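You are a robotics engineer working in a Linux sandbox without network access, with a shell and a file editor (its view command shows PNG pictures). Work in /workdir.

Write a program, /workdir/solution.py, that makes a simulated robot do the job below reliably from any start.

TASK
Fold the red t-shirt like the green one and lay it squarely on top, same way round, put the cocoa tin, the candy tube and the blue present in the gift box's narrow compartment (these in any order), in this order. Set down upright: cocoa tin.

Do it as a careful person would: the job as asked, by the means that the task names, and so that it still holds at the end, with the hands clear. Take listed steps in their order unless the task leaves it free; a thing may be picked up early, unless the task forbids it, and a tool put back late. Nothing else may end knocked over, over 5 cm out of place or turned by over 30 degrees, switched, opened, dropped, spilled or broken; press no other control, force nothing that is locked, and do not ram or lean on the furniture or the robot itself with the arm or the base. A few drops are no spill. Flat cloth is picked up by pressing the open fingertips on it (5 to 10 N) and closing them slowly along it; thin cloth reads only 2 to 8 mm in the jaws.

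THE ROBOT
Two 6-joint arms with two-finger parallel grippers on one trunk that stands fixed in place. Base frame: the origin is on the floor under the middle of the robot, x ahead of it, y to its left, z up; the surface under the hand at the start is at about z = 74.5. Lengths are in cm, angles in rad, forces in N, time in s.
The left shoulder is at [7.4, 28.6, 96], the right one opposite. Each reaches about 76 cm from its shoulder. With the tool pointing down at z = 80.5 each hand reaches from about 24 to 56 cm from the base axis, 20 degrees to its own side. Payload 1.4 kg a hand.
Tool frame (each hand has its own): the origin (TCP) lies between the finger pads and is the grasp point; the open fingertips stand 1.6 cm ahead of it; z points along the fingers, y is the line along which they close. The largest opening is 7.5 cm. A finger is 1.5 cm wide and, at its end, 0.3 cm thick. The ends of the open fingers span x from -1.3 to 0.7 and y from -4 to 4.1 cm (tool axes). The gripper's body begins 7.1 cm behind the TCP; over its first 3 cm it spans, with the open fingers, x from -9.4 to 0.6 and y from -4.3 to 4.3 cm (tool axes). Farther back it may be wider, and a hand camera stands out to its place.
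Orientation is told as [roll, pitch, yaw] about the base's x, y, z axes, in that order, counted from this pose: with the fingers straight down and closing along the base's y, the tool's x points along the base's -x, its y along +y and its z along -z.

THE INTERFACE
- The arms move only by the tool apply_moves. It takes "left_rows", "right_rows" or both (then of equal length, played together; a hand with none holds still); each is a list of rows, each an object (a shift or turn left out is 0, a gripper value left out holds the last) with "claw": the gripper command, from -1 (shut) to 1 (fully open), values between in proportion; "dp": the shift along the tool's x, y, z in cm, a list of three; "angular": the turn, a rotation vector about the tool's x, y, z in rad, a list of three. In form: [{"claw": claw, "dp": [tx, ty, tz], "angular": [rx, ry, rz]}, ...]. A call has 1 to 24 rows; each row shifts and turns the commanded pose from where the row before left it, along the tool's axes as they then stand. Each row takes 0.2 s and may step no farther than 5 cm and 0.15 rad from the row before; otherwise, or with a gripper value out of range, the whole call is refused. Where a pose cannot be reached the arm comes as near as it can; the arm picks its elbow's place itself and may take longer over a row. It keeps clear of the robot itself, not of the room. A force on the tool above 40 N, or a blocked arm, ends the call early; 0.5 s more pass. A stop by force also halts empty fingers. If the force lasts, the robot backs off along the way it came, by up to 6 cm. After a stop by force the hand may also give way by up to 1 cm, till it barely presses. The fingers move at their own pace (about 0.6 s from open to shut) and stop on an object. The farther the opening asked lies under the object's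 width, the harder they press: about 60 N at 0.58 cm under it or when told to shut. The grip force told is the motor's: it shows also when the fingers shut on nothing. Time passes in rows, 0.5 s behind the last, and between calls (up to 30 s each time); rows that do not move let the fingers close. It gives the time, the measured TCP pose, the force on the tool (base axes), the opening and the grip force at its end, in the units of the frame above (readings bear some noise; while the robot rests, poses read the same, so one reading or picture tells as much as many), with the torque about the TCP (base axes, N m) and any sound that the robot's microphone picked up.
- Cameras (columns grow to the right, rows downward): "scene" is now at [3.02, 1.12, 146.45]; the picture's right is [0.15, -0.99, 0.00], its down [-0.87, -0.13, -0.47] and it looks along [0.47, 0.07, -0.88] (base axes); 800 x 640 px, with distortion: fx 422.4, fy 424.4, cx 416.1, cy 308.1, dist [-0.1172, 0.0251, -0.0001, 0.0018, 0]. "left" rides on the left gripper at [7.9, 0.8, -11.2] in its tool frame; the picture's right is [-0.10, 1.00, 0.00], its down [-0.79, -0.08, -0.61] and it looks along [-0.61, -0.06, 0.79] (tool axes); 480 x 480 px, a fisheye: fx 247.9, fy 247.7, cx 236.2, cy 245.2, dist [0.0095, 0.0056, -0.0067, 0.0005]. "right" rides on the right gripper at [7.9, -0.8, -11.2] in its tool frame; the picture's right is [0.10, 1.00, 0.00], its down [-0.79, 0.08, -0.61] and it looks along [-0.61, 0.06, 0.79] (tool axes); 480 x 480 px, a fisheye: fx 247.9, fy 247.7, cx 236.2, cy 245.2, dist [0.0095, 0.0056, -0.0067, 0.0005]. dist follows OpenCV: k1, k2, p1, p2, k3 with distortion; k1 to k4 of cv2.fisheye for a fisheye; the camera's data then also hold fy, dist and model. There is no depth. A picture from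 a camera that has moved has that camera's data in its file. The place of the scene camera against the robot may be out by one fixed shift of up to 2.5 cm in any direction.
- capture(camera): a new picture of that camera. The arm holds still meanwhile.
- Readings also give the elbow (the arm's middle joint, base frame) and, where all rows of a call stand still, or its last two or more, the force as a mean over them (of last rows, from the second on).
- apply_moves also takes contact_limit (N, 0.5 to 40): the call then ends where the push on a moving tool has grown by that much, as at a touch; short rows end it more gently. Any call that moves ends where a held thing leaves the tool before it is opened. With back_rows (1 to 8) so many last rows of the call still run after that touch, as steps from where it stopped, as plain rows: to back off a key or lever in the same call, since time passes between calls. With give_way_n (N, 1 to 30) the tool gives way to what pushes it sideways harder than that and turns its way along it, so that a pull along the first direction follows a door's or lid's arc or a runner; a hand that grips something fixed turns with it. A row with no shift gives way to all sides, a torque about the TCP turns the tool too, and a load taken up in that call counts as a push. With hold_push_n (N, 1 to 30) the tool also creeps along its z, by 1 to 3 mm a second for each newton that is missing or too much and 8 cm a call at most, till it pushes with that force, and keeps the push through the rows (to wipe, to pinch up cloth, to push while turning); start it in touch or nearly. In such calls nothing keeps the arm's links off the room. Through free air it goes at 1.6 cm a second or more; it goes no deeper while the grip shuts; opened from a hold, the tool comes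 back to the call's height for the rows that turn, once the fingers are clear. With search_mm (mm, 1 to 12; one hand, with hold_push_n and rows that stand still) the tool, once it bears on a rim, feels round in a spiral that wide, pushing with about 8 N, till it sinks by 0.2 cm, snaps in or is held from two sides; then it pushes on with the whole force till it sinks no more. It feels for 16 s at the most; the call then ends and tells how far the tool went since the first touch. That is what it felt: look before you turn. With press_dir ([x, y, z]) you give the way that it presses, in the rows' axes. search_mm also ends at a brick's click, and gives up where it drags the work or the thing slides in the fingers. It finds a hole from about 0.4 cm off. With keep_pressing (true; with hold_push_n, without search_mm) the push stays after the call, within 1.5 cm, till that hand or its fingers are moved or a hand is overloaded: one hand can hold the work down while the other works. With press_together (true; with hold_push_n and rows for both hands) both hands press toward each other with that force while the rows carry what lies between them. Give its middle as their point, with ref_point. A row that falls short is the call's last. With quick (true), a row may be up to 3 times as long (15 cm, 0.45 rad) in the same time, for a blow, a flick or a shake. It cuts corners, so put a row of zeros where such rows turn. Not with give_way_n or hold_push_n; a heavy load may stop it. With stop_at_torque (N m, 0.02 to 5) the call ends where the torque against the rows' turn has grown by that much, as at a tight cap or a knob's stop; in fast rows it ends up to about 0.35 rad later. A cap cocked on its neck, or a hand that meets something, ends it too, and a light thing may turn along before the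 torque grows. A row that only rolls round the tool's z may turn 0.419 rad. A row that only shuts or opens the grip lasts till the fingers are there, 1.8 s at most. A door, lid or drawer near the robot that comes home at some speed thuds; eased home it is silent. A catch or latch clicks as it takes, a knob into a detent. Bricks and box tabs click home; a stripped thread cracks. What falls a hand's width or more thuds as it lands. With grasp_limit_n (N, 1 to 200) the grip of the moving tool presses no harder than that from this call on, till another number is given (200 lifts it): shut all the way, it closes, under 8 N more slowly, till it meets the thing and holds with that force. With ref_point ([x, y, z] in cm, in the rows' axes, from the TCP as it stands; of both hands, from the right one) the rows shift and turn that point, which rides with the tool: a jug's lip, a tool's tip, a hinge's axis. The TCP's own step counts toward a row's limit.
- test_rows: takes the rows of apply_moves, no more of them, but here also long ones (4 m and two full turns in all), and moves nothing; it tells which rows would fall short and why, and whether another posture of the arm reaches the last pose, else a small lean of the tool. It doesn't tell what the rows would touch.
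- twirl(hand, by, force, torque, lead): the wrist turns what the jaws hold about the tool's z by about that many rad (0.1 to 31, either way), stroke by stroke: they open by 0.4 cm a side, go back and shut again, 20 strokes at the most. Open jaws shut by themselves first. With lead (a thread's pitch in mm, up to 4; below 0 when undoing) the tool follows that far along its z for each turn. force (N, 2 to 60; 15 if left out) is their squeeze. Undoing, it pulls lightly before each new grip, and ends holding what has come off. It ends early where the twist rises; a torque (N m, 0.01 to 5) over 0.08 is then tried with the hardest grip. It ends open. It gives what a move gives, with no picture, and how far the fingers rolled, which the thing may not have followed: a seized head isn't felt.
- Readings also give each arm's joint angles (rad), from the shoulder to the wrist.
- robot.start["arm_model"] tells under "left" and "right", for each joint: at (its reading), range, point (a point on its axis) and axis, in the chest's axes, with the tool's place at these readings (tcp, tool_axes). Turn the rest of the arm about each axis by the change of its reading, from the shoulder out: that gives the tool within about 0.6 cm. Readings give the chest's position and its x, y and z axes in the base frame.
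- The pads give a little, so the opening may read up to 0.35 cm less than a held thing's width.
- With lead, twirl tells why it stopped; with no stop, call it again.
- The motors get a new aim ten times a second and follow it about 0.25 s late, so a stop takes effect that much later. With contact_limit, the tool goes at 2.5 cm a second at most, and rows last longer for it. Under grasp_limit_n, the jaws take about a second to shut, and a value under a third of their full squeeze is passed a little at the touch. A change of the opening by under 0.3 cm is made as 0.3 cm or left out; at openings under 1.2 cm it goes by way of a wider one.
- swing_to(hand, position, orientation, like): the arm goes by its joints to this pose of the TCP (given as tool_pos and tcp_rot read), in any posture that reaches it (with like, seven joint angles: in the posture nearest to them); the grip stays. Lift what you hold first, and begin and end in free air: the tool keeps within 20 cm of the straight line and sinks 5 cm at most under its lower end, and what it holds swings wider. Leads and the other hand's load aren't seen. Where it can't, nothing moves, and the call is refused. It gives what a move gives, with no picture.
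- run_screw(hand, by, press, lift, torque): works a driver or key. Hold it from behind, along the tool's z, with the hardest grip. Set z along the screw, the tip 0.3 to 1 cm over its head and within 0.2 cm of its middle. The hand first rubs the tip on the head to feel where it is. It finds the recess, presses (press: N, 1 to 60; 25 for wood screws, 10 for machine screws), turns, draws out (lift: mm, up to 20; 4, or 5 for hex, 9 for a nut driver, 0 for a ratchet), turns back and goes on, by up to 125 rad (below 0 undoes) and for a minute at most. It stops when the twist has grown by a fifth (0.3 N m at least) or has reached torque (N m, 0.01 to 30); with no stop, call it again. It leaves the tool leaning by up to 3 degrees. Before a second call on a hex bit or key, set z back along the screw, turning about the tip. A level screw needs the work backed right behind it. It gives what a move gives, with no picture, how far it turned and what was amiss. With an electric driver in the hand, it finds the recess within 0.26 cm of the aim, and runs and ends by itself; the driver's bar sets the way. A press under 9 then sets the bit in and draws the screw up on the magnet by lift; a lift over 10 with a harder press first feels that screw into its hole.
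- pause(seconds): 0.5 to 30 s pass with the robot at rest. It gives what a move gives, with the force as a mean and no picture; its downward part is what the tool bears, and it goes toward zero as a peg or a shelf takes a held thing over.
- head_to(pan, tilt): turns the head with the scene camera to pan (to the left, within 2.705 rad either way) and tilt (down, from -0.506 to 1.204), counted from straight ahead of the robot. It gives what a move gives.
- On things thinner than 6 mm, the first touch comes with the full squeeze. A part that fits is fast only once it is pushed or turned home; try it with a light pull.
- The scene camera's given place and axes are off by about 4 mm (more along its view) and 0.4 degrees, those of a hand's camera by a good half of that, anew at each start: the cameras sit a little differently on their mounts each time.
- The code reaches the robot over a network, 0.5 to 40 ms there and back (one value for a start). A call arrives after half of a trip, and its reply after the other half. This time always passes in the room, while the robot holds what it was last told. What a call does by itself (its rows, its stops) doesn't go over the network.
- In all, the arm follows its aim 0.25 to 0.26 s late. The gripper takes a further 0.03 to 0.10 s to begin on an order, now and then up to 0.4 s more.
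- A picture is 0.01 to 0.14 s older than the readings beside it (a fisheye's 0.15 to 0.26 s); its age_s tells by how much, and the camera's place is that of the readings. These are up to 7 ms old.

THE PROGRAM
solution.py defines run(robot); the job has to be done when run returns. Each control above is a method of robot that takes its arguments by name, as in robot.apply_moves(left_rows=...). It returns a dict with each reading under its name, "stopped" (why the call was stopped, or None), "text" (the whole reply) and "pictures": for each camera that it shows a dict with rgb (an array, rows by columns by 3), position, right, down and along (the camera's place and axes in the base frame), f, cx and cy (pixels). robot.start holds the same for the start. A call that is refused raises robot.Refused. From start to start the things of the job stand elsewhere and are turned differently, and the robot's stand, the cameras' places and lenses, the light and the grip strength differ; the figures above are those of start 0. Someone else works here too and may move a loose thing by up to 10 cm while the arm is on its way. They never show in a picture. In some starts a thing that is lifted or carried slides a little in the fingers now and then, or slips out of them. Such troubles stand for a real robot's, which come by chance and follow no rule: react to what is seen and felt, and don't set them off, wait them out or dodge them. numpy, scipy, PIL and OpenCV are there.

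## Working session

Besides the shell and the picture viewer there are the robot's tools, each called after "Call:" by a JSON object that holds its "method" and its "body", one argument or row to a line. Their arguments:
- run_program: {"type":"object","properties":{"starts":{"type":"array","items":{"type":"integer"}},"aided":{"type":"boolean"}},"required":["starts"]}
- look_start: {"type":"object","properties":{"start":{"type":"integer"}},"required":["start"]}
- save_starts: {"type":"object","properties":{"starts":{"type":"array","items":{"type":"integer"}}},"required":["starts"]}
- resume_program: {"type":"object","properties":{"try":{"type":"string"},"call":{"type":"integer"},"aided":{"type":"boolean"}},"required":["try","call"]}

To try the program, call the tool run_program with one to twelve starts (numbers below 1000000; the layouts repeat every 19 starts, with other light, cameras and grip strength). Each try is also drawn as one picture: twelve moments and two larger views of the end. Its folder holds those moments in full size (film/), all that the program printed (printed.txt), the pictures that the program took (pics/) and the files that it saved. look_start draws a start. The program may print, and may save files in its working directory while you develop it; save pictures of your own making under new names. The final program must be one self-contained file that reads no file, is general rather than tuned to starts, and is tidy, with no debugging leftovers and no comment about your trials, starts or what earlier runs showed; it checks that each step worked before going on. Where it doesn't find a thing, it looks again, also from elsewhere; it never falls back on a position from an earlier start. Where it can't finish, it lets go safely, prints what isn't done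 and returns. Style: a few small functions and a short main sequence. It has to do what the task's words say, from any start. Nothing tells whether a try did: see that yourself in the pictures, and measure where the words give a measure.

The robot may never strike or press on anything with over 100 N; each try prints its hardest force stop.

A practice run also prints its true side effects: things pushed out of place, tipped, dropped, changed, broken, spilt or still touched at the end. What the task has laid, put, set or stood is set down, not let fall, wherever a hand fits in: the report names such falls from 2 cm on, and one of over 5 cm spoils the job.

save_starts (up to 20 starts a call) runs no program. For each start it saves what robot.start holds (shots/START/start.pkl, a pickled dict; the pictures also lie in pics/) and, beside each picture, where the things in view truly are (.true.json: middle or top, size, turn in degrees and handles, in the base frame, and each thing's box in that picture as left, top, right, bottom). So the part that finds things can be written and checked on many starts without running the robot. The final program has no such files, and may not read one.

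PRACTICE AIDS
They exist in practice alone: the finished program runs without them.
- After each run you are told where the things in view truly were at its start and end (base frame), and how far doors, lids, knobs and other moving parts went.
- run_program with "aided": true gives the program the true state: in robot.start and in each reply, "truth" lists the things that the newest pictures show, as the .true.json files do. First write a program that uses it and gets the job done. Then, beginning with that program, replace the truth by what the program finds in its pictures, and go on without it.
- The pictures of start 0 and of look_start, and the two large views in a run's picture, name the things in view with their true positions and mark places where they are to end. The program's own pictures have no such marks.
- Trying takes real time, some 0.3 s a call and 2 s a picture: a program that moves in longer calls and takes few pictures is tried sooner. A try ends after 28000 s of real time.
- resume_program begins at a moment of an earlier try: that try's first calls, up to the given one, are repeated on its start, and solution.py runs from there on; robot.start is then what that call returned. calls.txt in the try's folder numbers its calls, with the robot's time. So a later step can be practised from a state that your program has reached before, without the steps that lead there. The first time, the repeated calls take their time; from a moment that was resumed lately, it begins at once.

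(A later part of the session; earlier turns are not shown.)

```bash
cd /workdir && cat p4_items.py
```

```text
# ---------------------------------------------------------------- the gifts

COMPARTMENT, SLOTS = 13.25, (6.1, -.8, -7.6)
STACK_TOP = 81.
FINGER = np.array([[.7, .3, 0], [-1.3, .3, 0], [.6, .9, -3], [-4, .9, -3], [.6, 1.8, -7], [-8, 1.8, -7]])


class Gift:
    """A gift's size, its colours (body, top), whether it has to end upright, and how it was last seen."""

    def __init__(self, name, width, height, sides, colours, upright=False):
        self.name, self.width, self.height, self.colours, self.upright = name, width, height, colours, upright
        self.grip, self.opening = .77 * height, min(width + 2.6, 7.5)
        self.steady = .5 * np.arctan2(width, height)
        self.round = sides > 4
        self.radius = width / 2 / (1 if self.round else np.sqrt(.5))
        self.ring = self.radius * unit((np.arange(sides) + .5) * 2 * np.pi / sides).T
        self.middle, self.yaw, self.lying, self.dropped, self.failed = None, 0., False, False, []

    @property
    def axis(self):
        return xyz(unit(self.yaw), 0) if self.lying else UP

    def rings(self, middle, yaw, lying):
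        """The rims of its foot, of its lid's lower edge and of its top."""
        points = [xyz(p, z) for z in (-self.height / 2, self.height / 2 - .9, self.height / 2) for p in self.ring]
        return middle + Rotation.from_euler('yz', [lying * np.pi / 2, yaw]).apply(points)

    def block(self):
        """The gift as an obstacle: frame, half sizes, rounding and top."""
        if self.lying or not self.round:
            half = (self.height if self.lying else self.width) / 2, self.width / 2
            return Frame(self.middle, self.yaw), half, 0, self.middle[2] + self.width / 2
        return Frame(self.middle, 0), (0, 0), self.radius, self.middle[2] + self.height / 2


def make_gifts():
    return [Gift('cocoa tin', 4.6, 6., 16, ('brown', 'gold'), upright=True),
            Gift('candy tube', 3.6, 7.5, 16, ('stripes', 'white')),
            Gift('blue present', 4.2, 3.6, 4, ('blue', 'blue'))]


def votes_for(view, gift):
    """Where the picture speaks for (1) or against (-1) the gift's body and its top, and where to start looking."""
    cloth = grown(opened(view.red & ~view.brown & ~grown(view.white, 3), 9), 9)
    body, top = (getattr(view, colour) & view.free & ~cloth for colour in gift.colours)
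    seeds = opened(body | top & view.gold, 2)
    size = 7 if view.lens is cv2 else 17
    body = closed(opened(body, 2), size)
    against = view.free & (view.bare | view.pale & ~top) & ~closed(seeds, 2 * size)
    return [own * 1. - (against & ~own) for own in (body, top)], grown(seeds, size)


def likeness(view, votes, rings):
    """The votes within a gift's outline in the picture, the outline's area, and the contrast across it."""
    foot, neck, top = view.pixels(rings).reshape(3, -1, 2).astype(np.float32)
    outline = cv2.convexHull(np.vstack([foot, top]))[:, 0]
    (x0, y0), (x1, y1) = np.clip([outline.min(0), outline.max(0) + 2], 0, view.free.shape[::-1]).astype(int)
    if x1 <= x0 or y1 <= y0:
        return 0, 1, 0
    parts = [(1, np.vstack([foot, neck])), (2, np.vstack([neck, top]))]
    lid, axis = rings[-len(top):].mean(0), rings[-1] - rings[len(top) - 1]
    labels = np.zeros((y1 - y0, x1 - x0), np.uint8)
    for label, points in parts if (view.eye - lid) @ axis > 0 else parts[::-1]:
        cv2.fillConvexPoly(labels, cv2.convexHull((16 * (points - [x0, y0])).astype(np.int32)), label, shift=4)
    sides = np.roll(outline, -1, 0) - outline
    lengths = np.linalg.norm(sides, axis=1) + 1e-6
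    points = outline[:, None] + sides[:, None] * np.linspace(.05, .95, 10)[:, None]
    across = (sides[:, ::-1] * [1.3, -1.3] / lengths[:, None])[:, None]
    inner, outer = (cv2.remap(view.colour, (points + s * across).astype(np.float32), None, cv2.INTER_LINEAR) for s in (-1, 1))
    contrast = np.tanh(np.linalg.norm(inner - outer, axis=2) / .45).mean(1) @ lengths / lengths.sum()
    return sum(vote[y0:y1, x0:x1][labels == k + 1].sum() for k, vote in enumerate(votes)), cv2.contourArea(outline) + 1, contrast


def fit_outline(view, votes, rings_at, first, steps, doubts):
    """The values near the first for which rings_at(values) suit the picture best: score, share of votes, values."""
    x = first = np.array(first, float)
    area = likeness(view, votes, rings_at(x))[1]

    def score(x):
        votes_in, _, contrast = likeness(view, votes, rings_at(x))
        return votes_in / area + contrast * (scale < .4) - .02 * np.sum(((x - first) / doubts) ** 2)

    for scale in (1, .5, .3, .15, .07):
        best = score(x)
        for _ in range(6):
            before = best
            for step in scale * np.vstack([steps, np.negative(steps)]):
                if (value := score(x + step)) > best:
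                    x, best = x + step, value
            if best == before:
                break
    votes_in, final, contrast = likeness(view, votes, rings_at(x))
    return best * area + (final - area) * contrast, votes_in / final, x


def find_gift(view, gift, wall):
    """Looks for the gift in the picture and notes how it stands. Tells whether it is there."""
    votes, seeds = votes_for(view, gift)
    _, _, stats, centres = cv2.connectedComponentsWithStats(seeds.astype(np.uint8))
    fits = []
    for k in 1 + np.argsort(-stats[1:, 4])[:6]:
        spot = hit(view.eye, view.rays([centres[k]]), TABLE + 2.5)[0]
        area = (gift.width * view.K[0, 0] / np.linalg.norm(xyz(spot, TABLE + 2.5) - view.eye)) ** 2
        if not (15 < spot[0] < 77 and wall - 1 < spot[1] < 30 and .3 < stats[k, 4] / area < 7):
            continue
        poses = [(False, 0)] + [(True, yaw) for yaw in rad([0, 90, 180, 270])] if gift.round else [(False, 0), (False, .8)]
        for lying, yaw in poses:
            z = TABLE + (gift.width if lying else gift.height) / 2
            sight = xyz(spot, z) - view.eye
            steps = [[1, 0, 0, 0], [0, 1, 0, 0], [*1.5 * sight / np.linalg.norm(sight), 0], [0, 0, 0, .4]]
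            score, share, x = fit_outline(view, votes, lambda x: gift.rings(x[:3], x[3], lying), [*spot, z, yaw],
                                          steps[:3 if gift.round and not lying else 4], [9, 9, .2, 9])
            rings = gift.rings(x[:3], x[3], lying)
            own, wide = (likeness(view, [votes[0] > 0] * 2, x[:3] + scale * (rings - x[:3]))[0] for scale in (1.15, 2))
            fits.append((score / area - .1 * lying - 3 * (wide - own) / (own + 1), share, x[:3], x[3], lying))
    fits.sort(key=lambda fit: -fit[0])
    say('find', gift.name, *['%.2f %.2f %s %d %d;' % (a, q, b.round(1), np.degrees(c), d) for a, q, b, c, d in fits[:2]])
    if not fits or fits[0][0] < 1.4 or fits[0][1] < .05:
        return False
    gift.middle, gift.yaw, gift.lying = fits[0][2:]
    return True


def refind_gift(view, gift):
    """Corrects the gift's place by a hand camera's picture. Tells whether it is still about there."""
    axes = Rotation.align_vectors([gift.middle - view.eye], [UP])[0].as_matrix()
    _, share, x = fit_outline(view, votes_for(view, gift)[0], lambda x: gift.rings(gift.middle + axes @ x[:3], gift.yaw + x[3], gift.lying),
                              np.zeros(4), np.diag([1, 1, .8, .2])[:3 if gift.round and not gift.lying else 4], [2, 2, .8, .3])
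    say('refind', gift.name, round(share, 2), (axes @ x[:3]).round(1), np.degrees(x[3]).round())
    if share < .3 or np.linalg.norm(x[:3]) > 3:
        return False
    gift.middle, gift.yaw = gift.middle + axes @ x[:3], gift.yaw + x[3]
    return True


def in_hand(view, arm, gift, held):
    """The rims, in the tool's axes, of a gift that has to end upright and may have slid between the pads."""
    if not gift.upright:
        return held

    def slid(x):
        return (held - [0, 0, -1.2]) @ turned([0, x[2], 0]).T + [x[0], x[3], x[1] - 1.2]

    _, share, x = fit_outline(view, votes_for(view, gift)[0], lambda x: arm.at + slid(x) @ arm.axes.T, np.zeros(4),
                              np.vstack([np.diag([.8, .8, .15, .3]), [-.6, .8, 0, 0], [-.4, 0, .15, 0]]), [1.2, 1.2, .2, .25])
    say('in hand', round(share, 2), x.round(2))
    return slid(x) if share > .3 else held


def box_blocks(box):
    """The box's walls and the shirts in it as obstacles."""
    walls = [(17.8, 0, .3, 12.5), (8.8, 0, .3, 12.5), (-17.8, 0, .3, 12.5), (0, 12.3, 18, .3), (0, -12.3, 18, .3)]
    return ([(Frame(box(u, v), box.yaw), half, 0, RIM) for u, v, *half in walls]
            + [(Frame(box(-4.9, 0), box.yaw), (11.5, 10), 0, STACK_TOP)])


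def distance(points, radii, blocks):
    """The least distance of balls from the blocks."""
    return min((beyond(np.c_[beyond(np.abs(frame.local(points)) - half) - rounding, points[:, 2] - top]) - radii).min()
               for frame, half, rounding, top in blocks)


def clearance(rig, p, angles, gap, blocks):
    """How clear of everything (cm) the right hand is in this pose."""
    R = tool(angles)
    fingers = np.vstack([FINGER + [0, gap / 2, 0], (FINGER + [0, gap / 2, 0]) * [1, -1, 1]])
    balls, room = shape('right', p, R)
    points = np.vstack([p + fingers @ R.T, balls[BODY]])
    clear = distance(points, np.r_[np.full(len(fingers), -.5), RADII[BODY]], blocks)
    platform = beyond(np.c_[points[:len(fingers), 0] - 17, points[:len(fingers), 2] - 87]).min()
    return min(clear, 2 * platform, 1 + 2 * max(room[0], 0), 2 - 2 * rig.lacks({rig.R: (p, R)}, TABLE - .5).max())


def grasp_point(gift, middle, angles, axis=UP):
    """Where the fingertips are when they hold the gift."""
    return middle + (gift.grip - gift.height / 2) * axis + tool(angles) @ [.5, 0, 1.1]


def leeway(rig, p, angles, gap, blocks):
    """The least clearance on the way to that pose along the fingers."""
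    return min(clearance(rig, p - back * tool(angles)[:, 2], angles, gap, blocks) for back in (0, 4, 8))


def takes(rig, gift, blocks):
    """The ways to take the gift: merit, the hand's angles, and the hand's tilt once the gift is upright."""
    outward = heading(gift.middle[:2] - BASE['right'])
    period = np.pi if gift.lying else np.pi / 2
    yaws = rad(np.arange(-100, 101, 10)) if gift.round and not gift.lying else (gift.yaw - outward) % period - np.arange(-1, 3) * period
    return [(leeway(rig, grasp_point(gift, gift.middle, angles, gift.axis), angles, gift.opening, blocks) - .3 * abs(yaw)
             - sum(np.linalg.norm(angles - tried) < .3 for tried in gift.failed),
             angles, tilt + gift.lying * np.pi / 2 * np.cos(angles[0] - gift.yaw))
            for yaw in yaws if abs(yaw) < 2 for tilt in rad(np.arange(-55 * gift.lying, 51, 5)) for angles in [np.array([outward + yaw, tilt, 0])]]


def puts(rig, gift, blocks, spot, yaws, tilts):
    """The ways to stand the gift on the spot: merit, the hand's angles, and the spot."""
    middle = spot + gift.height / 2 * UP
    return [(leeway(rig, grasp_point(gift, middle, angles), angles, gift.width + 1.6, blocks), angles, spot)
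            for yaw in yaws for tilt in tilts for angles in [np.array([yaw, tilt, 0])]]


def pairing(gift, starts, ends):
    """The best take and put that leave the gift about upright: merit, angles, angles and spot."""
    return max(((min(a, b) + .1 * max(a, b) - .5 * abs(put[1]) - .7 * abs(put[1] - tilt) / gift.steady, take, put, spot)
                for a, take, tilt in starts for b, put, spot in ends if abs(put[1] - tilt) <= gift.steady),
               key=lambda plan: plan[0], default=(-99, None, None, None))


def free_slot(gift, blocks, box):
    """The gift's spot in the compartment. The tall gifts fill it from the far side, so that none passes over another."""
    spots = [box(COMPARTMENT, v, BOX_FLOOR) for v in (SLOTS if gift.round else SLOTS[::-1])]
    return max(spots, key=lambda spot: min(distance(spot[None], gift.width / 2, blocks), 1))


def plan_gift(rig, gift, blocks, box):
    """The best move of the gift into its slot or else to a place from where it can be taken there."""
    starts = takes(rig, gift, blocks)
    ends = [(merit - abs(put[0] - box.yaw), put, spot) for merit, put, spot in
            puts(rig, gift, blocks, free_slot(gift, blocks, box), box.yaw + rad([-10, 0, 10, 20, 30]), rad(np.arange(0, 51, 5)))]
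    plan = pairing(gift, starts, ends)
    best, put, _ = max(ends, key=lambda end: end[0])
    if plan[0] > min(best, 1.5) - 1.2:
        return plan
    tilt = max(starts, key=lambda start: start[0] - .5 * abs(start[2] - put[1]))[2]
    ends = []
    for spot in (np.array([x, y, TABLE]) for x in range(32, 57, 4) for y in np.arange(rig.wall + 6, 15, 3)):
        if distance(spot[None], gift.radius + 2.5, blocks) > 0 and abs(box.local(spot)[1]) > 12:
            yaws = heading(spot[:2] - BASE['right']) + rad([-30, 0, 30] if tilt >= 0 else [-90, -60, 60, 90])
            again = max(puts(rig, gift, blocks, spot, yaws if tilt >= 0 else yaws[:1] + np.pi / 2, [put[1]]), key=lambda end: end[0])
            ends += [(min(merit, again[0]) - .01 * np.linalg.norm(spot - gift.middle), angles, spot) for merit, angles, _ in
                     puts(rig, gift, blocks, spot, [again[1][0]] if tilt >= 0 else yaws, [tilt])]
    detour = pairing(gift, starts, ends)
    return (detour[0] - 1,) + detour[1:] if detour[0] > plan[0] + .7 else plan


def carry_height(held, stops, blocks):
    """By how much the stops (point, angles) must rise for the hand and the points it holds to pass over everything."""
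    poses = [(p + (q - p) * t, tool(a + (b - a) * t)) for (p, a), (q, b) in zip(stops, stops[1:]) for t in np.linspace(0, 1, 9)]
    points = np.vstack([np.vstack([p + held @ R.T, shape('right', p, R)[0]]) for p, R in poses])
    radii = np.tile(np.r_[np.zeros(len(held)), RADII], len(poses))
    sag = np.tile(np.r_[np.full(len(held), 2.5), np.full(len(RADII), 1.)], len(poses))
    return next((rise for rise in range(5, 14) if distance(points + (rise - sag)[:, None] * UP, radii, blocks) > 1.6), 14)


def take_gift(rig, eyes, gift, take):
    """Grips the gift where the hand's camera shows it. Gives its rims in the tool's axes."""
    R = rig.R

    def before(back):
        return grasp_point(gift, gift.middle, take, gift.axis) - back * tool(take)[:, 2]

    high = max(before(8)[2], 90)
    rig.travel({R: (xyz(R.p, max(R.p[2], high)), R.angles)}, {R: (xyz(before(8), high), take)}, {R: (before(8), take)}, gap=gift.opening)
    for back in (4, 0):
        if not refind_gift(eyes.view(R.side), gift):
            raise Trouble(f'the {gift.name} is no longer where it was')
        if gift.lying or not gift.round:
            take[0] += (gift.yaw - take[0] + np.pi / 4) % (np.pi / 2) - np.pi / 4
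        rig.steer(R, before(back), take)
    rig.jaws([R], 0., grasp_limit_n=20)
    log(rig, 'grip', [R]); say('   want', before(0).round(1))
    if abs(R.width - gift.width) > .7:
        raise Trouble('missed the ' + gift.name)
    return (gift.rings(gift.middle, gift.yaw, gift.lying) - R.at) @ R.axes


def resting(gift, held, axes, spot):
    """Where the fingertips are when the gift that they hold in these axes rests on the spot."""
    rims = held @ axes.T
    return spot - xyz(rims[:2 * len(gift.ring)].mean(0), rims[:, 2].min())


def leaning(gift, held, axes, yaw):
    """By how much (rad) the top of the gift that is held in these axes leans toward the yaw."""
    return np.arcsin(np.clip((axes @ (held[-1] - held[len(gift.ring) - 1]))[:2] @ unit(yaw) / gift.height, -1, 1))


def lower(rig, p, angles):
    """Lowers the hand until what it holds rests, as it should with the fingertips at p. Tells whether it got there."""
    R = rig.R
    rig.steer(R, p + 3.6 * UP, angles)
    rig.steer(R, p + 1.2 * UP, angles, 5)
    if R.at[2] < p[2] + 2.1:
        rig.shift({R: (p[2] - 1 - R.at[2]) * UP}, step=.6)
    log(rig, 'set', [R]); say('   want', p.round(1))
    return R.at[2] < p[2] + 1.7


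def set_down(rig, eyes, gift, held, spot, angles, box):
    """Stands the gift on the spot, by what the hand's camera shows of it and of the box."""
    R = rig.R
    hover = R.p, R.angles
    for tries_left in (2, 1, 0):
        view = eyes.view(R.side)
        rims = in_hand(view, R, gift, held)
        fix = in_compartment(box, spot) and fix_hand(R, view, view.rims(), lambda points: off_rims(box.local(points)), RIM, 1.)
        shift, turn = fix or (np.zeros(3), np.eye(3))
        lean = leaning(gift, rims, turn @ tool(angles), angles[0])
        righted = angles + [0, np.clip(lean - np.clip(lean, -.5 * gift.steady, .5 * gift.steady), -.3, .15), 0]
        if lower(rig, resting(gift, rims, turn @ tool(righted), spot) - shift, righted):
            if gift.upright:
                lean = leaning(gift, in_hand(eyes.view(R.side), R, gift, rims), turn @ R.axes, angles[0])
            say('   lean', np.degrees(lean).round(), np.degrees(righted - angles).round())
            if not gift.upright or abs(lean) < 1.25 * gift.steady or not tries_left:
                return
        say('RETRY set')
        rig.travel({R: (xyz(R.p, hover[0][2]), R.angles)}, {R: hover}, step=2)
    raise Trouble(f'the {gift.name} does not go down')


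def move_gift(rig, eyes, gift, plan, blocks, box):
    """Carries the gift to the plan's spot, or back to where it was if it cannot be set down there."""
    R = rig.R
    _, take, put, spot = plan
    say('plan', gift.name, round(plan[0], 1), np.degrees(take[:2]).round(), np.degrees(put[:2]).round(), box.local(spot).round(1))
    held = take_gift(rig, eyes, gift, take)
    stops = [(R.at, angles_of(R.axes)), (resting(gift, held, tool(put), spot), put)]
    if in_compartment(box, spot):
        beside = xyz(box.v * (np.clip(box.local(R.p)[1], -16, 16) - box.local(spot)[1]), 0)
        stops.insert(1, (stops[1][0] + beside, (take + 2 * put) / 3))
    rise = carry_height(held, stops, blocks)
    say('   rise', rise)
    way = [{R: (p + rise * UP, angles)} for p, angles in stops]
    try:
        rig.travel(*way, step=2.2, weights=(1, 3, 3))
        set_down(rig, eyes, gift, held, spot, put, box)
        gift.dropped = False
    except Trouble as trouble:
        log(rig, 'TROUBLE', [R]); say(trouble)
        if R.width < gift.width - 1 or 'left the tool' in str(trouble):
            gift.dropped = True
        else:
            rig.travel({R: (xyz(R.p, way[-1][R][0][2]), R.angles)}, *way[-2::-1], step=2.2)
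            lower(rig, *stops[0])
        raise
    finally:
        rig.move({R: [(None, None, gift.width + 1.8)]}, rows=3)
        rig.shift({R: -5 * R.R[:, 2] + 2 * UP}, step=2)
    gift.middle = spot + gift.height / 2 * UP


def in_compartment(box, point):
    return np.all(np.abs(box.local(point) - [COMPARTMENT, 0]) < [4.2, 12])


def find_gifts(rig, eyes, gifts):
    """The gifts that are to be seen; the right hand's camera helps to look for those that the head's misses."""
    def views():
        yield from eyes.scenes()
        for x, y in (34, -30), (44, -32), (46, -14):
            rig.travel({rig.R: ((x, y, 98), [0, 0, 0])})
            yield eyes.view('right').hide_hand(rig.R)

    seen = []
    for view in views():
        seen += [gift for gift in gifts if gift not in seen and find_gift(view, gift, rig.wall)]
        if len(seen) == len(gifts):
            break
    return seen


def pack_all(rig, eyes, box):
    """Moves gifts until a look shows them all set down in the compartment. Gives the names of those that are not."""
    gifts = make_gifts()
    rig.spare[0] = .12
    for moves_left in range(12, -1, -1):
        seen = find_gifts(rig, eyes, gifts)
        loose = [gift for gift in seen if not in_compartment(box, gift.middle) or gift.dropped or gift.upright and gift.lying]
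        blocks = {gift: box_blocks(box) + [other.block() for other in seen if other is not gift] for gift in loose}
        plans = {gift: plan_gift(rig, gift, blocks[gift], box) for gift in loose}
        gift = max(loose, key=lambda gift: plans[gift][0], default=None)
        if not gift or plans[gift][0] < -3.5 or not moves_left:
            return [gift.name for gift in gifts if gift in loose or gift not in seen]
        try:
            move_gift(rig, eyes, gift, plans[gift], blocks[gift], box)
        except Trouble as trouble:
            log(rig, 'RETRY', [rig.R]); say(trouble); snap(rig, 'right')
            gift.failed.append(plans[gift][1])
            rig.jaws([rig.R], gift.opening)
```

```bash
cd /workdir && cat t52.py && python t52.py 052 2>&1 | tail -30; python ext.py 052; cat ext.py
```

```text
import sys,glob
from t50 import dumps
from tl import *
say=lambda *a:None
exec(open('p0_head.py').read()); exec(open('p2_see.py').read())
rows=[]
for d in sorted([d for r in sys.argv[1:] for d in glob.glob(f'runs/{r}_*')],key=lambda d:int(d.split('start')[1])):
    D=dumps(d); f=D[0]['facts']; pile=Frame(*f['pile']); cast=f['casts']['scene']
    out=[]
    for pic,z in ((D[-1]['pics']['scene'],80),(load(sorted(glob.glob(d+'/pics/*scene.png'))[-1]),78.5)):
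        v=View(pic,cast,f['shift']); red=largest(v.red)
        u,w=pile.local(v.outline(red,z)).T
        out+=[np.median(w[(np.abs(u-a)<1.5)&(w>2)]) for a in (-6,0,6)]
        u,w=pile.local(v.outline(red,78.5)).T
        out+=[np.median(w[(np.abs(u-a)<1.5)&(w<-2)]) for a in (-6,0,6)]
        u,w=pile.local(hit(v.eye,v.rays(np.argwhere(largest(core(red)&~red))[:,::-1]),80)).T
        out+=[w.mean()]
    rows.append(out); print(d[5:8],d[14:],' '.join('%5.1f'%x for x in out[:7]),'|',' '.join('%5.1f'%x for x in out[7:]),'|',' '.join('%5.1f'%x for x in np.subtract(out[7:],out[:7])))
A=np.array(rows); A=np.c_[A,A[:,7:]-A[:,:7]]
for f in (np.mean,np.std): print('      ',' | '.join(' '.join('%5.1f'%x for x in f(A,0)[k:k+7]) for k in (0,7,14)))
052 23   6.7   7.7   7.3  -9.5 -10.1 -10.2  -0.8 |   8.5   8.5   8.1  -9.1  -9.4  -9.6   0.3 |   1.7   0.8   0.8   0.4   0.6   0.6   1.0
052 28   7.2   8.1   8.7  -8.4  -8.7  -8.4   0.3 |   8.9   9.2   9.9  -8.1  -8.2  -8.0   1.2 |   1.7   1.1   1.1   0.2   0.5   0.4   0.9
052 29   7.2   8.7   8.3  -8.0  -8.4  -8.2   0.5 |   9.3  10.2   9.5  -7.6  -7.7  -7.4   2.0 |   2.1   1.5   1.2   0.4   0.8   0.8   1.5
052 30   6.7   7.9   8.1  -8.1  -8.3  -6.8  -0.2 |   9.0   9.4   9.6  -7.4  -7.3  -5.9   2.0 |   2.3   1.5   1.5   0.7   1.0   0.9   2.2
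052 33   7.3   7.7   7.2  -7.8  -9.0  -9.6  -0.8 |   8.6   8.6   8.3  -7.6  -8.5  -8.9   0.4 |   1.3   0.9   1.1   0.2   0.5   0.6   1.2
052 35   7.9   8.2   8.0  -9.4  -9.5  -9.3   0.1 |   9.7   9.4   8.8  -9.5  -9.4  -9.1   0.5 |   1.9   1.2   0.8  -0.1   0.1   0.2   0.4
052 42   8.8   9.9   8.6  -7.7  -7.8  -9.2  -0.7 |  10.9  12.1  11.7  -5.9  -6.2  -6.7   2.8 |   2.1   2.2   3.1   1.8   1.7   2.5   3.6
052 47   7.7   8.6   8.7  -8.1  -9.1  -9.4   0.8 |   9.6   9.8   9.9  -7.6  -8.4  -8.8   2.2 |   1.9   1.2   1.2   0.5   0.8   0.7   1.5
052 49   7.4   7.6   6.5  -8.5  -9.2  -9.5  -0.9 |   9.3   9.4   8.5  -7.6  -8.0  -7.8   1.7 |   1.9   1.8   2.0   1.0   1.2   1.6   2.5
052 52   7.9   8.2   8.3  -6.8  -9.0  -9.4  -0.4 |   9.2   8.7   8.7  -6.6  -8.8  -9.1   0.7 |   1.3   0.5   0.4   0.2   0.2   0.4   1.1
052 68   6.4   8.0   7.6  -9.2  -9.9 -10.2  -0.8 |   8.0   8.5   8.6  -9.2  -9.8 -10.0  -0.4 |   1.5   0.5   1.0   0.0   0.2   0.2   0.4
052 71   8.4   7.9   7.4  -9.3 -10.0 -10.2  -0.0 |   9.6   8.9   8.2  -8.5  -9.3  -9.6   1.6 |   1.2   1.0   0.8   0.7   0.8   0.7   1.6
         7.5   8.2   7.9  -8.4  -9.1  -9.2  -0.2 |   9.2   9.4   9.1  -7.9  -8.4  -8.4   1.2 |   1.7   1.2   1.2   0.5   0.7   0.8   1.5
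         0.7   0.6   0.7   0.8   0.7   1.0   0.5 |   0.7   1.0   1.0   1.0   1.0   1.2   0.9 |   0.3   0.5   0.7   0.5   0.4   0.6   0.9
052   umin  umax  vmin  vmax   len   wid  Rmid  Lmid  Rang  Lang  rect rectw fill
     -11.3  11.1  -9.0   9.7  22.3  18.7  -8.5   9.2  -3.1   1.6  -1.3  18.5   9.1
       0.5   0.7   0.9   1.0   0.8   0.8   0.9   0.9   5.0   3.8   2.4   0.8   0.2
# ext.py RUN... : extents of the red packet in the true green frame, from the last scene picture (camera calibrated on the box)
import sys,re,pickle,json,glob,os
from tl import *
say=lambda *a:None
exec(open('p0_head.py').read()); exec(open('p2_see.py').read())
verbose='-v' in sys.argv
for r in [a for a in sys.argv[1:] if a!='-v']:
  rows=[]
  for d in sorted(glob.glob(f'runs/{r}_*'),key=lambda d:int(d.split('start')[1])):
    n=int(d.split('start')[1]); fs=sorted(glob.glob(d+'/pics/*scene.png'))
    T={t['name']:t for t in json.load(open(f'shots/{n%19}/pics/000_scene.true.json'))['things']}
    G,B=(Frame(T[k]['centre'],rad(T[k]['yaw']+90)) for k in ('folded green t-shirt','flat gift box'))
    cast=colour_cast(load(fs[0]))
    v=View(load(fs[:2][-1]),cast); rays=v.rims()
    rays=thinned(rays[np.abs(off_rims(B.local(hit(v.eye,rays,RIM))))<2.5],400)
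    cal=robust_fit(lambda x:off_rims(B.local(hit(v.eye+x,rays,RIM))),[0,0,-1],[2,2,2])[0]
    v=View(load(fs[-1]),cast,cal)
    rays=v.rims(); rays=thinned(rays[np.abs(off_rims(B.local(hit(v.eye,rays,RIM))))<2.5],400)
    v.eye[:2]+=robust_fit(lambda x:off_rims(B.local(hit(v.eye+[*x,0],rays,RIM))),[0,0],[1,1])[0]
    p=G.local(v.outline(largest(opened(v.red&~v.brown|v.red,3)),78.3)); p=p[(p[:,0]<13.2)&(np.abs(p[:,1])<13.5)]
    u,w=p.T
    side=lambda s:np.polyfit(u[(s*w>6)&(np.abs(u+1)<7)],w[(s*w>6)&(np.abs(u+1)<7)],1)
    l,rr=side(1),side(-1)
    c,sz,a=cv2.minAreaRect(p.astype(np.float32)); a=(a+45)%90-45
    row=[u.min(),u.max(),w.min(),w.max(),np.ptp(u),np.ptp(w),rr[1],l[1],np.degrees(rr[0]),np.degrees(l[0]),a,min(sz),cv2.contourArea(cv2.convexHull(p.astype(np.float32)))/np.prod(sz)*10]
    rows.append(row)
    if verbose: print('%4d'%n,' '.join('%5.1f'%x for x in row))
  print(r,'  umin  umax  vmin  vmax   len   wid  Rmid  Lmid  Rang  Lang  rect rectw fill')
  for f in (np.mean,np.std): print('    ',' '.join('%5.1f'%x for x in f(rows,0)))
```

```bash
cd /workdir && ls -d runs/052_* && cat runs/052_*42/log.txt | cut -c1-260 | tail -60
```

```text
runs/052_start23
runs/052_start28
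runs/052_start29
runs/052_start30
runs/052_start33
runs/052_start35
runs/052_start42
runs/052_start47
runs/052_start49
runs/052_start52
runs/052_start68
runs/052_start71
place (13.4 13.9 7°) 1.0
place (39.3 -15.1 7°) 1.0
box [ 44.03 -14.24   0.12] 0.63
TRUE  corners [[33.9, 25.4], [23.9, 20.6], [21.5, -5.0], [44.0, -4.7]] own [[39.0, -3.7], [36.6, 14.5], [33.9, 25.4], [33.7, 10.0]] neck [42.6  0.2] top 79.8
near 21.3 edge v -5.7..-6.3
fix left [ 0.2 -0.8  0.6] [-1. -5. -4.] 0.99 268
fix left [ 0.8 -0.8  0.1] [-1. -1. -4.] 0.99 339
down    t=97 l [50.1 13.8 75.6] d[-1.2  0.6 -3.7] a[8. 7. 5.] F[-1.  1. 10.] w 5.79
   off [array([0., 0.])]
shut    t=100 l [50.  15.1 75.6] d[-1.5  2.  -3.6] a[7. 7. 4.] F[ 2. -4. 14.] w 0.77
   off [array([ 0.3, -1.5])]
   widths [0.74]
fix right [-0.  -0.5 -0.3] [-0. -0. -1.] 1.0 378
corner 20.6 -1.4
down    t=117 r [36.8 15.3 75.9] d[-2.4 -3.9 -6. ] a[18. 31.  8.] F[-1. -2. 13.] w 5.50
   off [array([0.4, 0.7])]
shut    t=120 r [36.6 17.6 76.1] d[-2.5 -3.6 -6.2] a[18. 30.  8.] F[-3. -6. 15.] w 0.74
   off [array([0.5, 0.1])]
   widths [0.67]
hang    t=128 l [ 42.7  -6.3 106.8] d[ 0.7 -0.1  1.1] a[  9.  -1. -45.] F[-1.  0. -1.] w 0.64 | r [ 30.4  -8.5 108.5] d[-0.5 -0.4 -0.1] a[18. 30.  5.] F[2. 3. 1.] w 0.67
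mid     t=132 l [ 44.3 -17.8  94.3] d[ 0.9 -0.3 -0.9] a[  7.   2. -46.] F[-3.  1.  0.] w 0.64 | r [ 32.3 -22.6  93.9] d[-0.2 -0.  -0.1] a[18. 29.  5.] F[1. 2. 1.] w 0.67
fix right [-0.1  0.6 -0. ] [ 1.  1. -0.] 0.94 211
off -1.6 tilt 0.0
TRUE MID g(39.0 -14.7 6°) corners [[7.3, -0.1], [-9.0, 1.3], [-10.0, -8.0], [10.6, -7.1]] own [[6.6, -6.0], [7.3, -0.9], [-2.5, 5.2], [2.6, -0.8]] neck [ 9.5 -7.4] top 96.4
hang    t=137 l [ 43.2  -6.9 106.6] d[0.2 0.4 1.9] a[ 10.  -0. -45.] F[ 1. -2. -1.] w 0.64 | r [ 30.2  -8.8 107.5] d[-0.3 -0.1  0.2] a[19. 30.  5.] F[ 0. -3. -3.] w 0.67
mid     t=141 l [ 44.2 -17.6  94.2] d[ 1.1 -0.5 -0.2] a[  8.   0. -45.] F[-6.  4. -1.] w 0.64 | r [ 32.3 -22.6  93.5] d[-0.2 -0.1 -0.3] a[18. 29.  5.] F[3. 2. 1.] w 0.67
fix right [-0.1  0.6 -0.1] [ 2.  1. -0.] 0.96 216
off -0.1 tilt 0.7
TRUE MID g(39.0 -14.7 6°) corners [[8.2, -0.8], [-10.9, -1.1], [-10.1, -7.9], [9.4, -8.9]] own [[6.4, -5.7], [7.9, -1.7], [0.3, 4.6], [2.5, -0.7]] neck [ 9.  -6.9] top 96.4
LAID    t=152 l [43.4 -8.8 79.7] d[ 0.4  0.7 -1.7] a[  2.  -7. -36.] F[-1. -0.  2.] w 0.64 | r [ 31.2 -12.3  80.4] d[-0.6 -0.8 -0.5] a[ 21.  24. -21.] F[ 0. -1.  2.] w 0.64
TRUE LAID corners [[-8.2, 6.6], [-10.8, -7.1], [9.3, -8.0], [10.3, 3.8]] own [[6.6, 3.3], [7.9, -1.6], [0.2, 4.6], [3.2, -0.3]] neck [ 8.3 -2.6] top 82.1
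open    t=153 l [43.4 -8.1 79.7] d[0.4 0.  1. ] a[  3.  -8. -36.] F[-3.  0. -0.] w 3.65 | r [ 30.1 -13.5  80.5] d[0.4 0.5 0.9] a[ 23.  21. -23.] F[-0.  0. -2.] w 3.65
TRUE OPEN g(39.0 -14.7 6°) corners [[8.3, 7.1], [-9.5, 6.0], [-10.7, -7.5], [9.1, -8.3]] own [[6.9, 3.1], [7.9, -1.6], [0.2, 4.5], [3.1, -0.3]] neck [ 8.7 -2.7] top 82.2
off     t=154 l [43.4 -5.4 79.9] d[0.1 0.1 1.6] a[  4.  -8. -35.] F[ 5. -2. -0.] w 3.65 | r [ 30.4 -10.2  82.4] d[-0.2 -0.1 -0.2] a[ 23.  22. -22.] F[-0. -3.  0.] w 3.65
TRUE OFF g(39.0 -14.7 6°) corners [[8.2, 7.7], [-9.6, 6.2], [-10.6, -7.5], [9.1, -7.8]] own [[7.0, 3.2], [7.9, -1.6], [0.2, 4.5], [3.1, -0.3]] neck [ 8.8 -2.1] top 82.1
GONE    t=161 l [22.1 49.4 97.9] d[-0.1  0.6  0.1] a[51.  0. -1.] F[-2. -2. -2.] w 3.65 | r [ 29.  -31.2 110.7] d[-0.   0.2  0.3] a[-1. 32. -0.] F[-0.  0. -3.] w 3.65
TRUE GONE corners [[8.2, 7.7], [-9.6, 6.3], [-10.6, -7.5], [9.1, -7.8]] own [[7.0, 3.3], [7.9, -1.6], [0.2, 4.5], [3.1, -0.3]] neck [ 8.8 -2.1] top 82.2
pat     t=167 r [ 31.2 -10.3  78.4] d[-0.3 -0.1 -1.4] a[ 8. 17. -1.] F[-3. -2.  9.] w 2.05
TRUE PAT g(39.0 -14.7 6°) corners [[8.3, 8.5], [-8.6, 8.2], [-11.4, -6.1], [9.2, -6.7]] own [[7.0, 3.6], [7.8, -1.5], [0.2, 4.7], [3.1, -0.1]] neck [ 7.6 -1.3] top 81.9
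pat     t=172 r [37.8 -9.5 78.5] d[-0.5 -0.2 -1.8] a[ 7. 18. -0.] F[-1. -2.  7.] w 2.05
TRUE PAT g(39.0 -14.6 6°) corners [[8.6, 10.3], [-10.3, 7.7], [-11.2, -5.5], [9.5, -5.0]] own [[7.3, 4.1], [7.9, -1.5], [0.3, 4.7], [3.3, 0.2]] neck [8.  0.5] top 81.2
pat     t=178 r [44.3 -8.6 78.3] d[-0.7 -0.2 -2. ] a[ 7. 18. -0.] F[-1. -1.  5.] w 2.05
TRUE PAT g(39.0 -14.6 6°) corners [[8.7, 10.9], [-10.3, 7.8], [-11.2, -5.4], [10.1, -4.5]] own [[7.2, 4.1], [7.9, -1.4], [0.3, 4.8], [3.3, 0.3]] neck [9.2 1. ] top 81.1
pat     t=184 r [ 45.5 -19.4  77.9] d[-0.7 -0.  -1.4] a[ 6. 18. -1.] F[-0.  1.  3.] w 2.05
TRUE PAT g(39.0 -14.6 6°) corners [[8.7, 10.8], [-10.3, 7.8], [-11.2, -5.4], [10.0, -4.7]] own [[7.2, 4.0], [8.0, -1.4], [0.3, 4.8], [3.3, 0.3]] neck [9.1 0.9] top 81.0
pat     t=188 r [ 39.2 -20.1  78. ] d[-0.8 -0.1 -1.2] a[ 7. 18. -0.] F[-1. -0.  4.] w 2.05
TRUE PAT g(39.0 -14.6 6°) corners [[8.8, 10.6], [-10.3, 7.8], [-11.2, -5.5], [9.9, -4.7]] own [[7.2, 4.0], [8.0, -1.4], [0.4, 4.8], [3.3, 0.3]] neck [9.2 0.8] top 81.0
pat     t=193 r [ 32.2 -20.9  77.9] d[-0.6 -0.4 -0.8] a[ 7. 18.  0.] F[0. 1. 4.] w 2.05
TRUE PAT g(39.0 -14.6 6°) corners [[8.8, 10.6], [-10.3, 7.7], [-11.3, -5.5], [9.9, -4.8]] own [[7.2, 3.9], [8.0, -1.4], [0.4, 4.8], [3.3, 0.2]] neck [9.1 0.8] top 81.0
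pat     t=197 r [ 31.1 -15.9  78.1] d[-0.5 -0.3 -0.9] a[ 8. 17. -1.] F[-1. -0.  5.] w 2.05
TRUE PAT g(39.0 -14.6 6°) corners [[8.7, 10.7], [-10.5, 7.6], [-11.3, -5.5], [10.0, -4.8]] own [[7.1, 3.9], [8.0, -1.4], [0.4, 4.8], [3.3, 0.2]] neck [9.1 0.7] top 81.0
pat     t=201 r [ 30.6 -12.6  77.8] d[-0.4 -0.2 -0.7] a[ 7. 16. -1.] F[-2. -0.  4.] w 2.05
TRUE PAT g(39.0 -14.6 6°) corners [[8.6, 10.9], [-10.6, 7.3], [-11.5, -5.6], [9.9, -4.8]] own [[7.2, 4.0], [8.0, -1.4], [0.3, 4.8], [3.3, 0.2]] neck [8.9 0.9] top 80.9
pat     t=206 r [35.2 -9.3 78.4] d[-0.9 -0.8 -1.5] a[ 7. 19.  0.] F[1. 0. 6.] w 2.05
TRUE PAT g(39.0 -14.6 6°) corners [[8.6, 11.0], [-10.6, 7.4], [-11.5, -5.6], [5.7, -8.0]] own [[7.2, 4.0], [8.0, -1.4], [0.3, 4.8], [3.3, 0.2]] neck [8.8 1. ] top 80.7
pat     t=210 r [ 30.7 -10.1  78.3] d[-0.7 -0.5 -1.3] a[ 7. 16. -0.] F[-1. -2.  7.] w 2.05
TRUE PAT g(39.0 -14.6 6°) corners [[8.5, 11.1], [-10.8, 7.6], [-11.5, -5.6], [5.6, -7.9]] own [[7.1, 4.1], [7.9, -1.3], [0.3, 4.9], [3.2, 0.3]] neck [8.8 1.1] top 80.7
edges [-11.6   9.1  -7.4  12.1]
box [ 44.01 -13.84   0.11] 0.74
TRUE END g(39.0 -14.6 6°) corners [[8.5, 11.1], [-10.8, 7.6], [-11.5, -5.6], [5.6, -7.9]] own [[7.1, 4.1], [7.9, -1.3], [0.3, 4.9], [3.2, 0.3]] neck [8.8 1.1] top 80.7
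```

```bash
cd /workdir && cat reg.py && python reg.py 047 048 049 051 052 2>&1 | tail -40 | cut -c1-220
```

```text
import sys,glob,re,json,subprocess,os,pickle,numpy as np
rows=[]
for r in sys.argv[1:]:
  f=f'v/ext{r}.pkl'
  if not os.path.exists(f):
    pickle.dump({int(l.split()[0]):[float(x) for x in l.split()[1:]] for l in subprocess.run(['python','ext.py','-v',r],capture_output=True,text=True).stdout.splitlines()[:-3]},open(f,'wb'))
  ex=pickle.load(open(f,'rb'))
  for d in sorted(glob.glob(f'runs/{r}_*'),key=lambda d:int(d.split('start')[1])):
    n=int(d.split('start')[1]); L=open(d+'/log.txt').read().splitlines()
    def T(tag):
        l=[l for l in L if l.startswith('TRUE '+tag)][-1]
        c=np.array(json.loads(re.search(r'corners (\[\[.*?\]\])',l)[1])); o=np.array(json.loads(re.search(r'own (\[\[.*?\]\])',l)[1]))
        c=c[np.argsort((np.arctan2(c[:,1]-c[:,1].mean(),c[:,0])-np.pi/2)%(2*np.pi))]
        return c,o,np.array(re.search(r'neck \[(.*?)\]',l)[1].split(),float)
    try: m,la,e=T('MID'),T('LAID'),T('END')
    except Exception as x: continue
    ev=[float(x) for x in re.search(r'edge v (\S+)\.\.(\S+)',[l for l in L if l.startswith('near ')][-1]).groups()]
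    offs=[[float(x) for x in l.split()[1::2]] for l in L if re.match(r'off \S+ tilt',l)]
    cor=[float(x) for x in [l for l in L if l.startswith('corner')][-1].split()[1:]]
    Rp=[l for l in L if l.startswith('down') and '|' not in l and ' r [' in l][-1]
    Ra=np.array(re.search(r'a\[(.*?)\]',Rp)[1].split(),float)
    ws=[json.loads(l[10:])[0] for l in L if l.startswith('   widths')]
    hang=[l for l in L if l.startswith(('laid','LAID'))][-1]; w=[float(x) for x in re.findall(r' w (\S+)',hang)]
    x=ex[n]
    rows.append(dict(run=int(r),n=n,lay=n%19,en=ev[0],ef=ev[1],off0=offs[0][0],off=offs[-1][0],tilt=offs[-1][1],cu=cor[0],cv=cor[1],Rt=Ra[1],wL=w[0],wR=w[1],tipu=m[1][2][0],tipv=m[1][2][1],
      Lneck=la[2][1],neck=e[2][1],necku=e[2][0],pat=e[2][1]-la[2][1],umin=x[0],umax=x[1],vmin=x[2],vmax=x[3],wid=x[5],Rmid=x[6],Lmid=x[7],Rang=x[8],Lang=x[9],rect=x[10],fill=x[12]))
K=list(rows[0]); A=np.array([[r[k] for k in K] for r in rows]); pickle.dump((K,A),open('v/reg.pkl','wb'))
X='en ef off0 off tilt cu cv Rt wL wR tipu tipv Lneck'.split(); Y='off0 Lneck pat neck necku umin umax vmin vmax wid Rmid Lmid Rang Lang fill'.split()
B=A.copy()
for r in set(A[:,0]): B[A[:,0]==r]-=A[A[:,0]==r].mean(0)
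print(len(A),'      ',' '.join('%6s'%k for k in X)); print('  mean   ',' '.join('%6.1f'%A[:,K.index(k)].mean() for k in X)); print('  sd     ',' '.join('%6.2f'%B[:,K.index(k)].std() for k in X))
for y in Y:
    b=B[:,K.index(y)]
    print('%5s %3.1f'%(y,b.std()),' '.join('%6.2f'%np.corrcoef(B[:,K.index(k)],b)[0,1] for k in X),'| mean %5.1f per tilt %5.2f'%(A[:,K.index(y)].mean(),np.polyfit(B[:,K.index('tilt')],b,1)[0]))
60            en     ef   off0    off   tilt     cu     cv     Rt     wL     wR   tipu   tipv  Lneck
  mean      -6.1   -6.3   -0.6   -0.0    0.2   21.9   -3.2   30.2    0.7    0.7    0.9    4.5   -0.6
  sd        0.49   0.38   1.63   0.70   0.73   0.90   1.82   7.16   0.09   0.07   1.29   1.12   0.84
 off0 1.6   0.30   0.16   1.00   0.63  -0.96  -0.07  -0.46  -0.64   0.01  -0.18   0.19   0.07  -0.14 | mean  -0.6 per tilt -2.15
Lneck 0.8   0.21   0.16  -0.14   0.18   0.18  -0.39   0.33   0.20   0.43   0.30   0.26  -0.22   1.00 | mean  -0.6 per tilt  0.21
  pat 0.7  -0.10  -0.10  -0.47  -0.22   0.48  -0.07   0.42   0.34  -0.05  -0.13  -0.05  -0.20  -0.12 | mean   1.2 per tilt  0.45
 neck 1.0   0.11   0.06  -0.43  -0.00   0.47  -0.37   0.56   0.39   0.32   0.16   0.18  -0.32   0.74 | mean   0.6 per tilt  0.67
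necku 0.6   0.30   0.06   0.46   0.36  -0.45  -0.18  -0.47  -0.43  -0.01   0.05   0.03   0.28   0.20 | mean   9.4 per tilt -0.35
 umin 0.6   0.32   0.10   0.61   0.79  -0.53  -0.24  -0.27  -0.54  -0.05   0.01   0.36   0.04   0.19 | mean -11.5 per tilt -0.45
 umax 0.7   0.26   0.03   0.34   0.33  -0.34  -0.16  -0.26  -0.32  -0.01  -0.06   0.07   0.21   0.25 | mean  11.0 per tilt -0.32
 vmin 0.8   0.19   0.07  -0.32  -0.07   0.31  -0.19   0.42   0.17   0.12  -0.22  -0.37   0.43   0.11 | mean  -9.0 per tilt  0.34
 vmax 0.9  -0.26  -0.21  -0.60  -0.25   0.58  -0.21   0.45   0.38   0.18   0.02  -0.19  -0.17   0.27 | mean   9.7 per tilt  0.73
  wid 0.8  -0.45  -0.29  -0.35  -0.21   0.33  -0.05   0.09   0.24   0.09   0.23   0.14  -0.56   0.18 | mean  18.8 per tilt  0.39
 Rmid 0.8   0.11   0.04  -0.28  -0.08   0.26  -0.18   0.38   0.17   0.12  -0.24  -0.35   0.37   0.01 | mean  -8.7 per tilt  0.29
 Lmid 0.9  -0.27  -0.25  -0.59  -0.27   0.56  -0.21   0.44   0.32   0.14  -0.01  -0.19  -0.15   0.22 | mean   9.2 per tilt  0.67
 Rang 3.5   0.23   0.09  -0.07   0.04   0.07  -0.32   0.11   0.04   0.07  -0.01  -0.14   0.13   0.42 | mean  -2.5 per tilt  0.33
 Lang 4.5   0.18   0.11  -0.48  -0.12   0.54  -0.35   0.61   0.48   0.03   0.04   0.20   0.05   0.38 | mean   0.9 per tilt  3.35
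 fill 0.3   0.22   0.06   0.33   0.19  -0.31  -0.19  -0.33  -0.35  -0.02   0.23   0.18   0.10   0.15 | mean   9.1 per tilt -0.12
```

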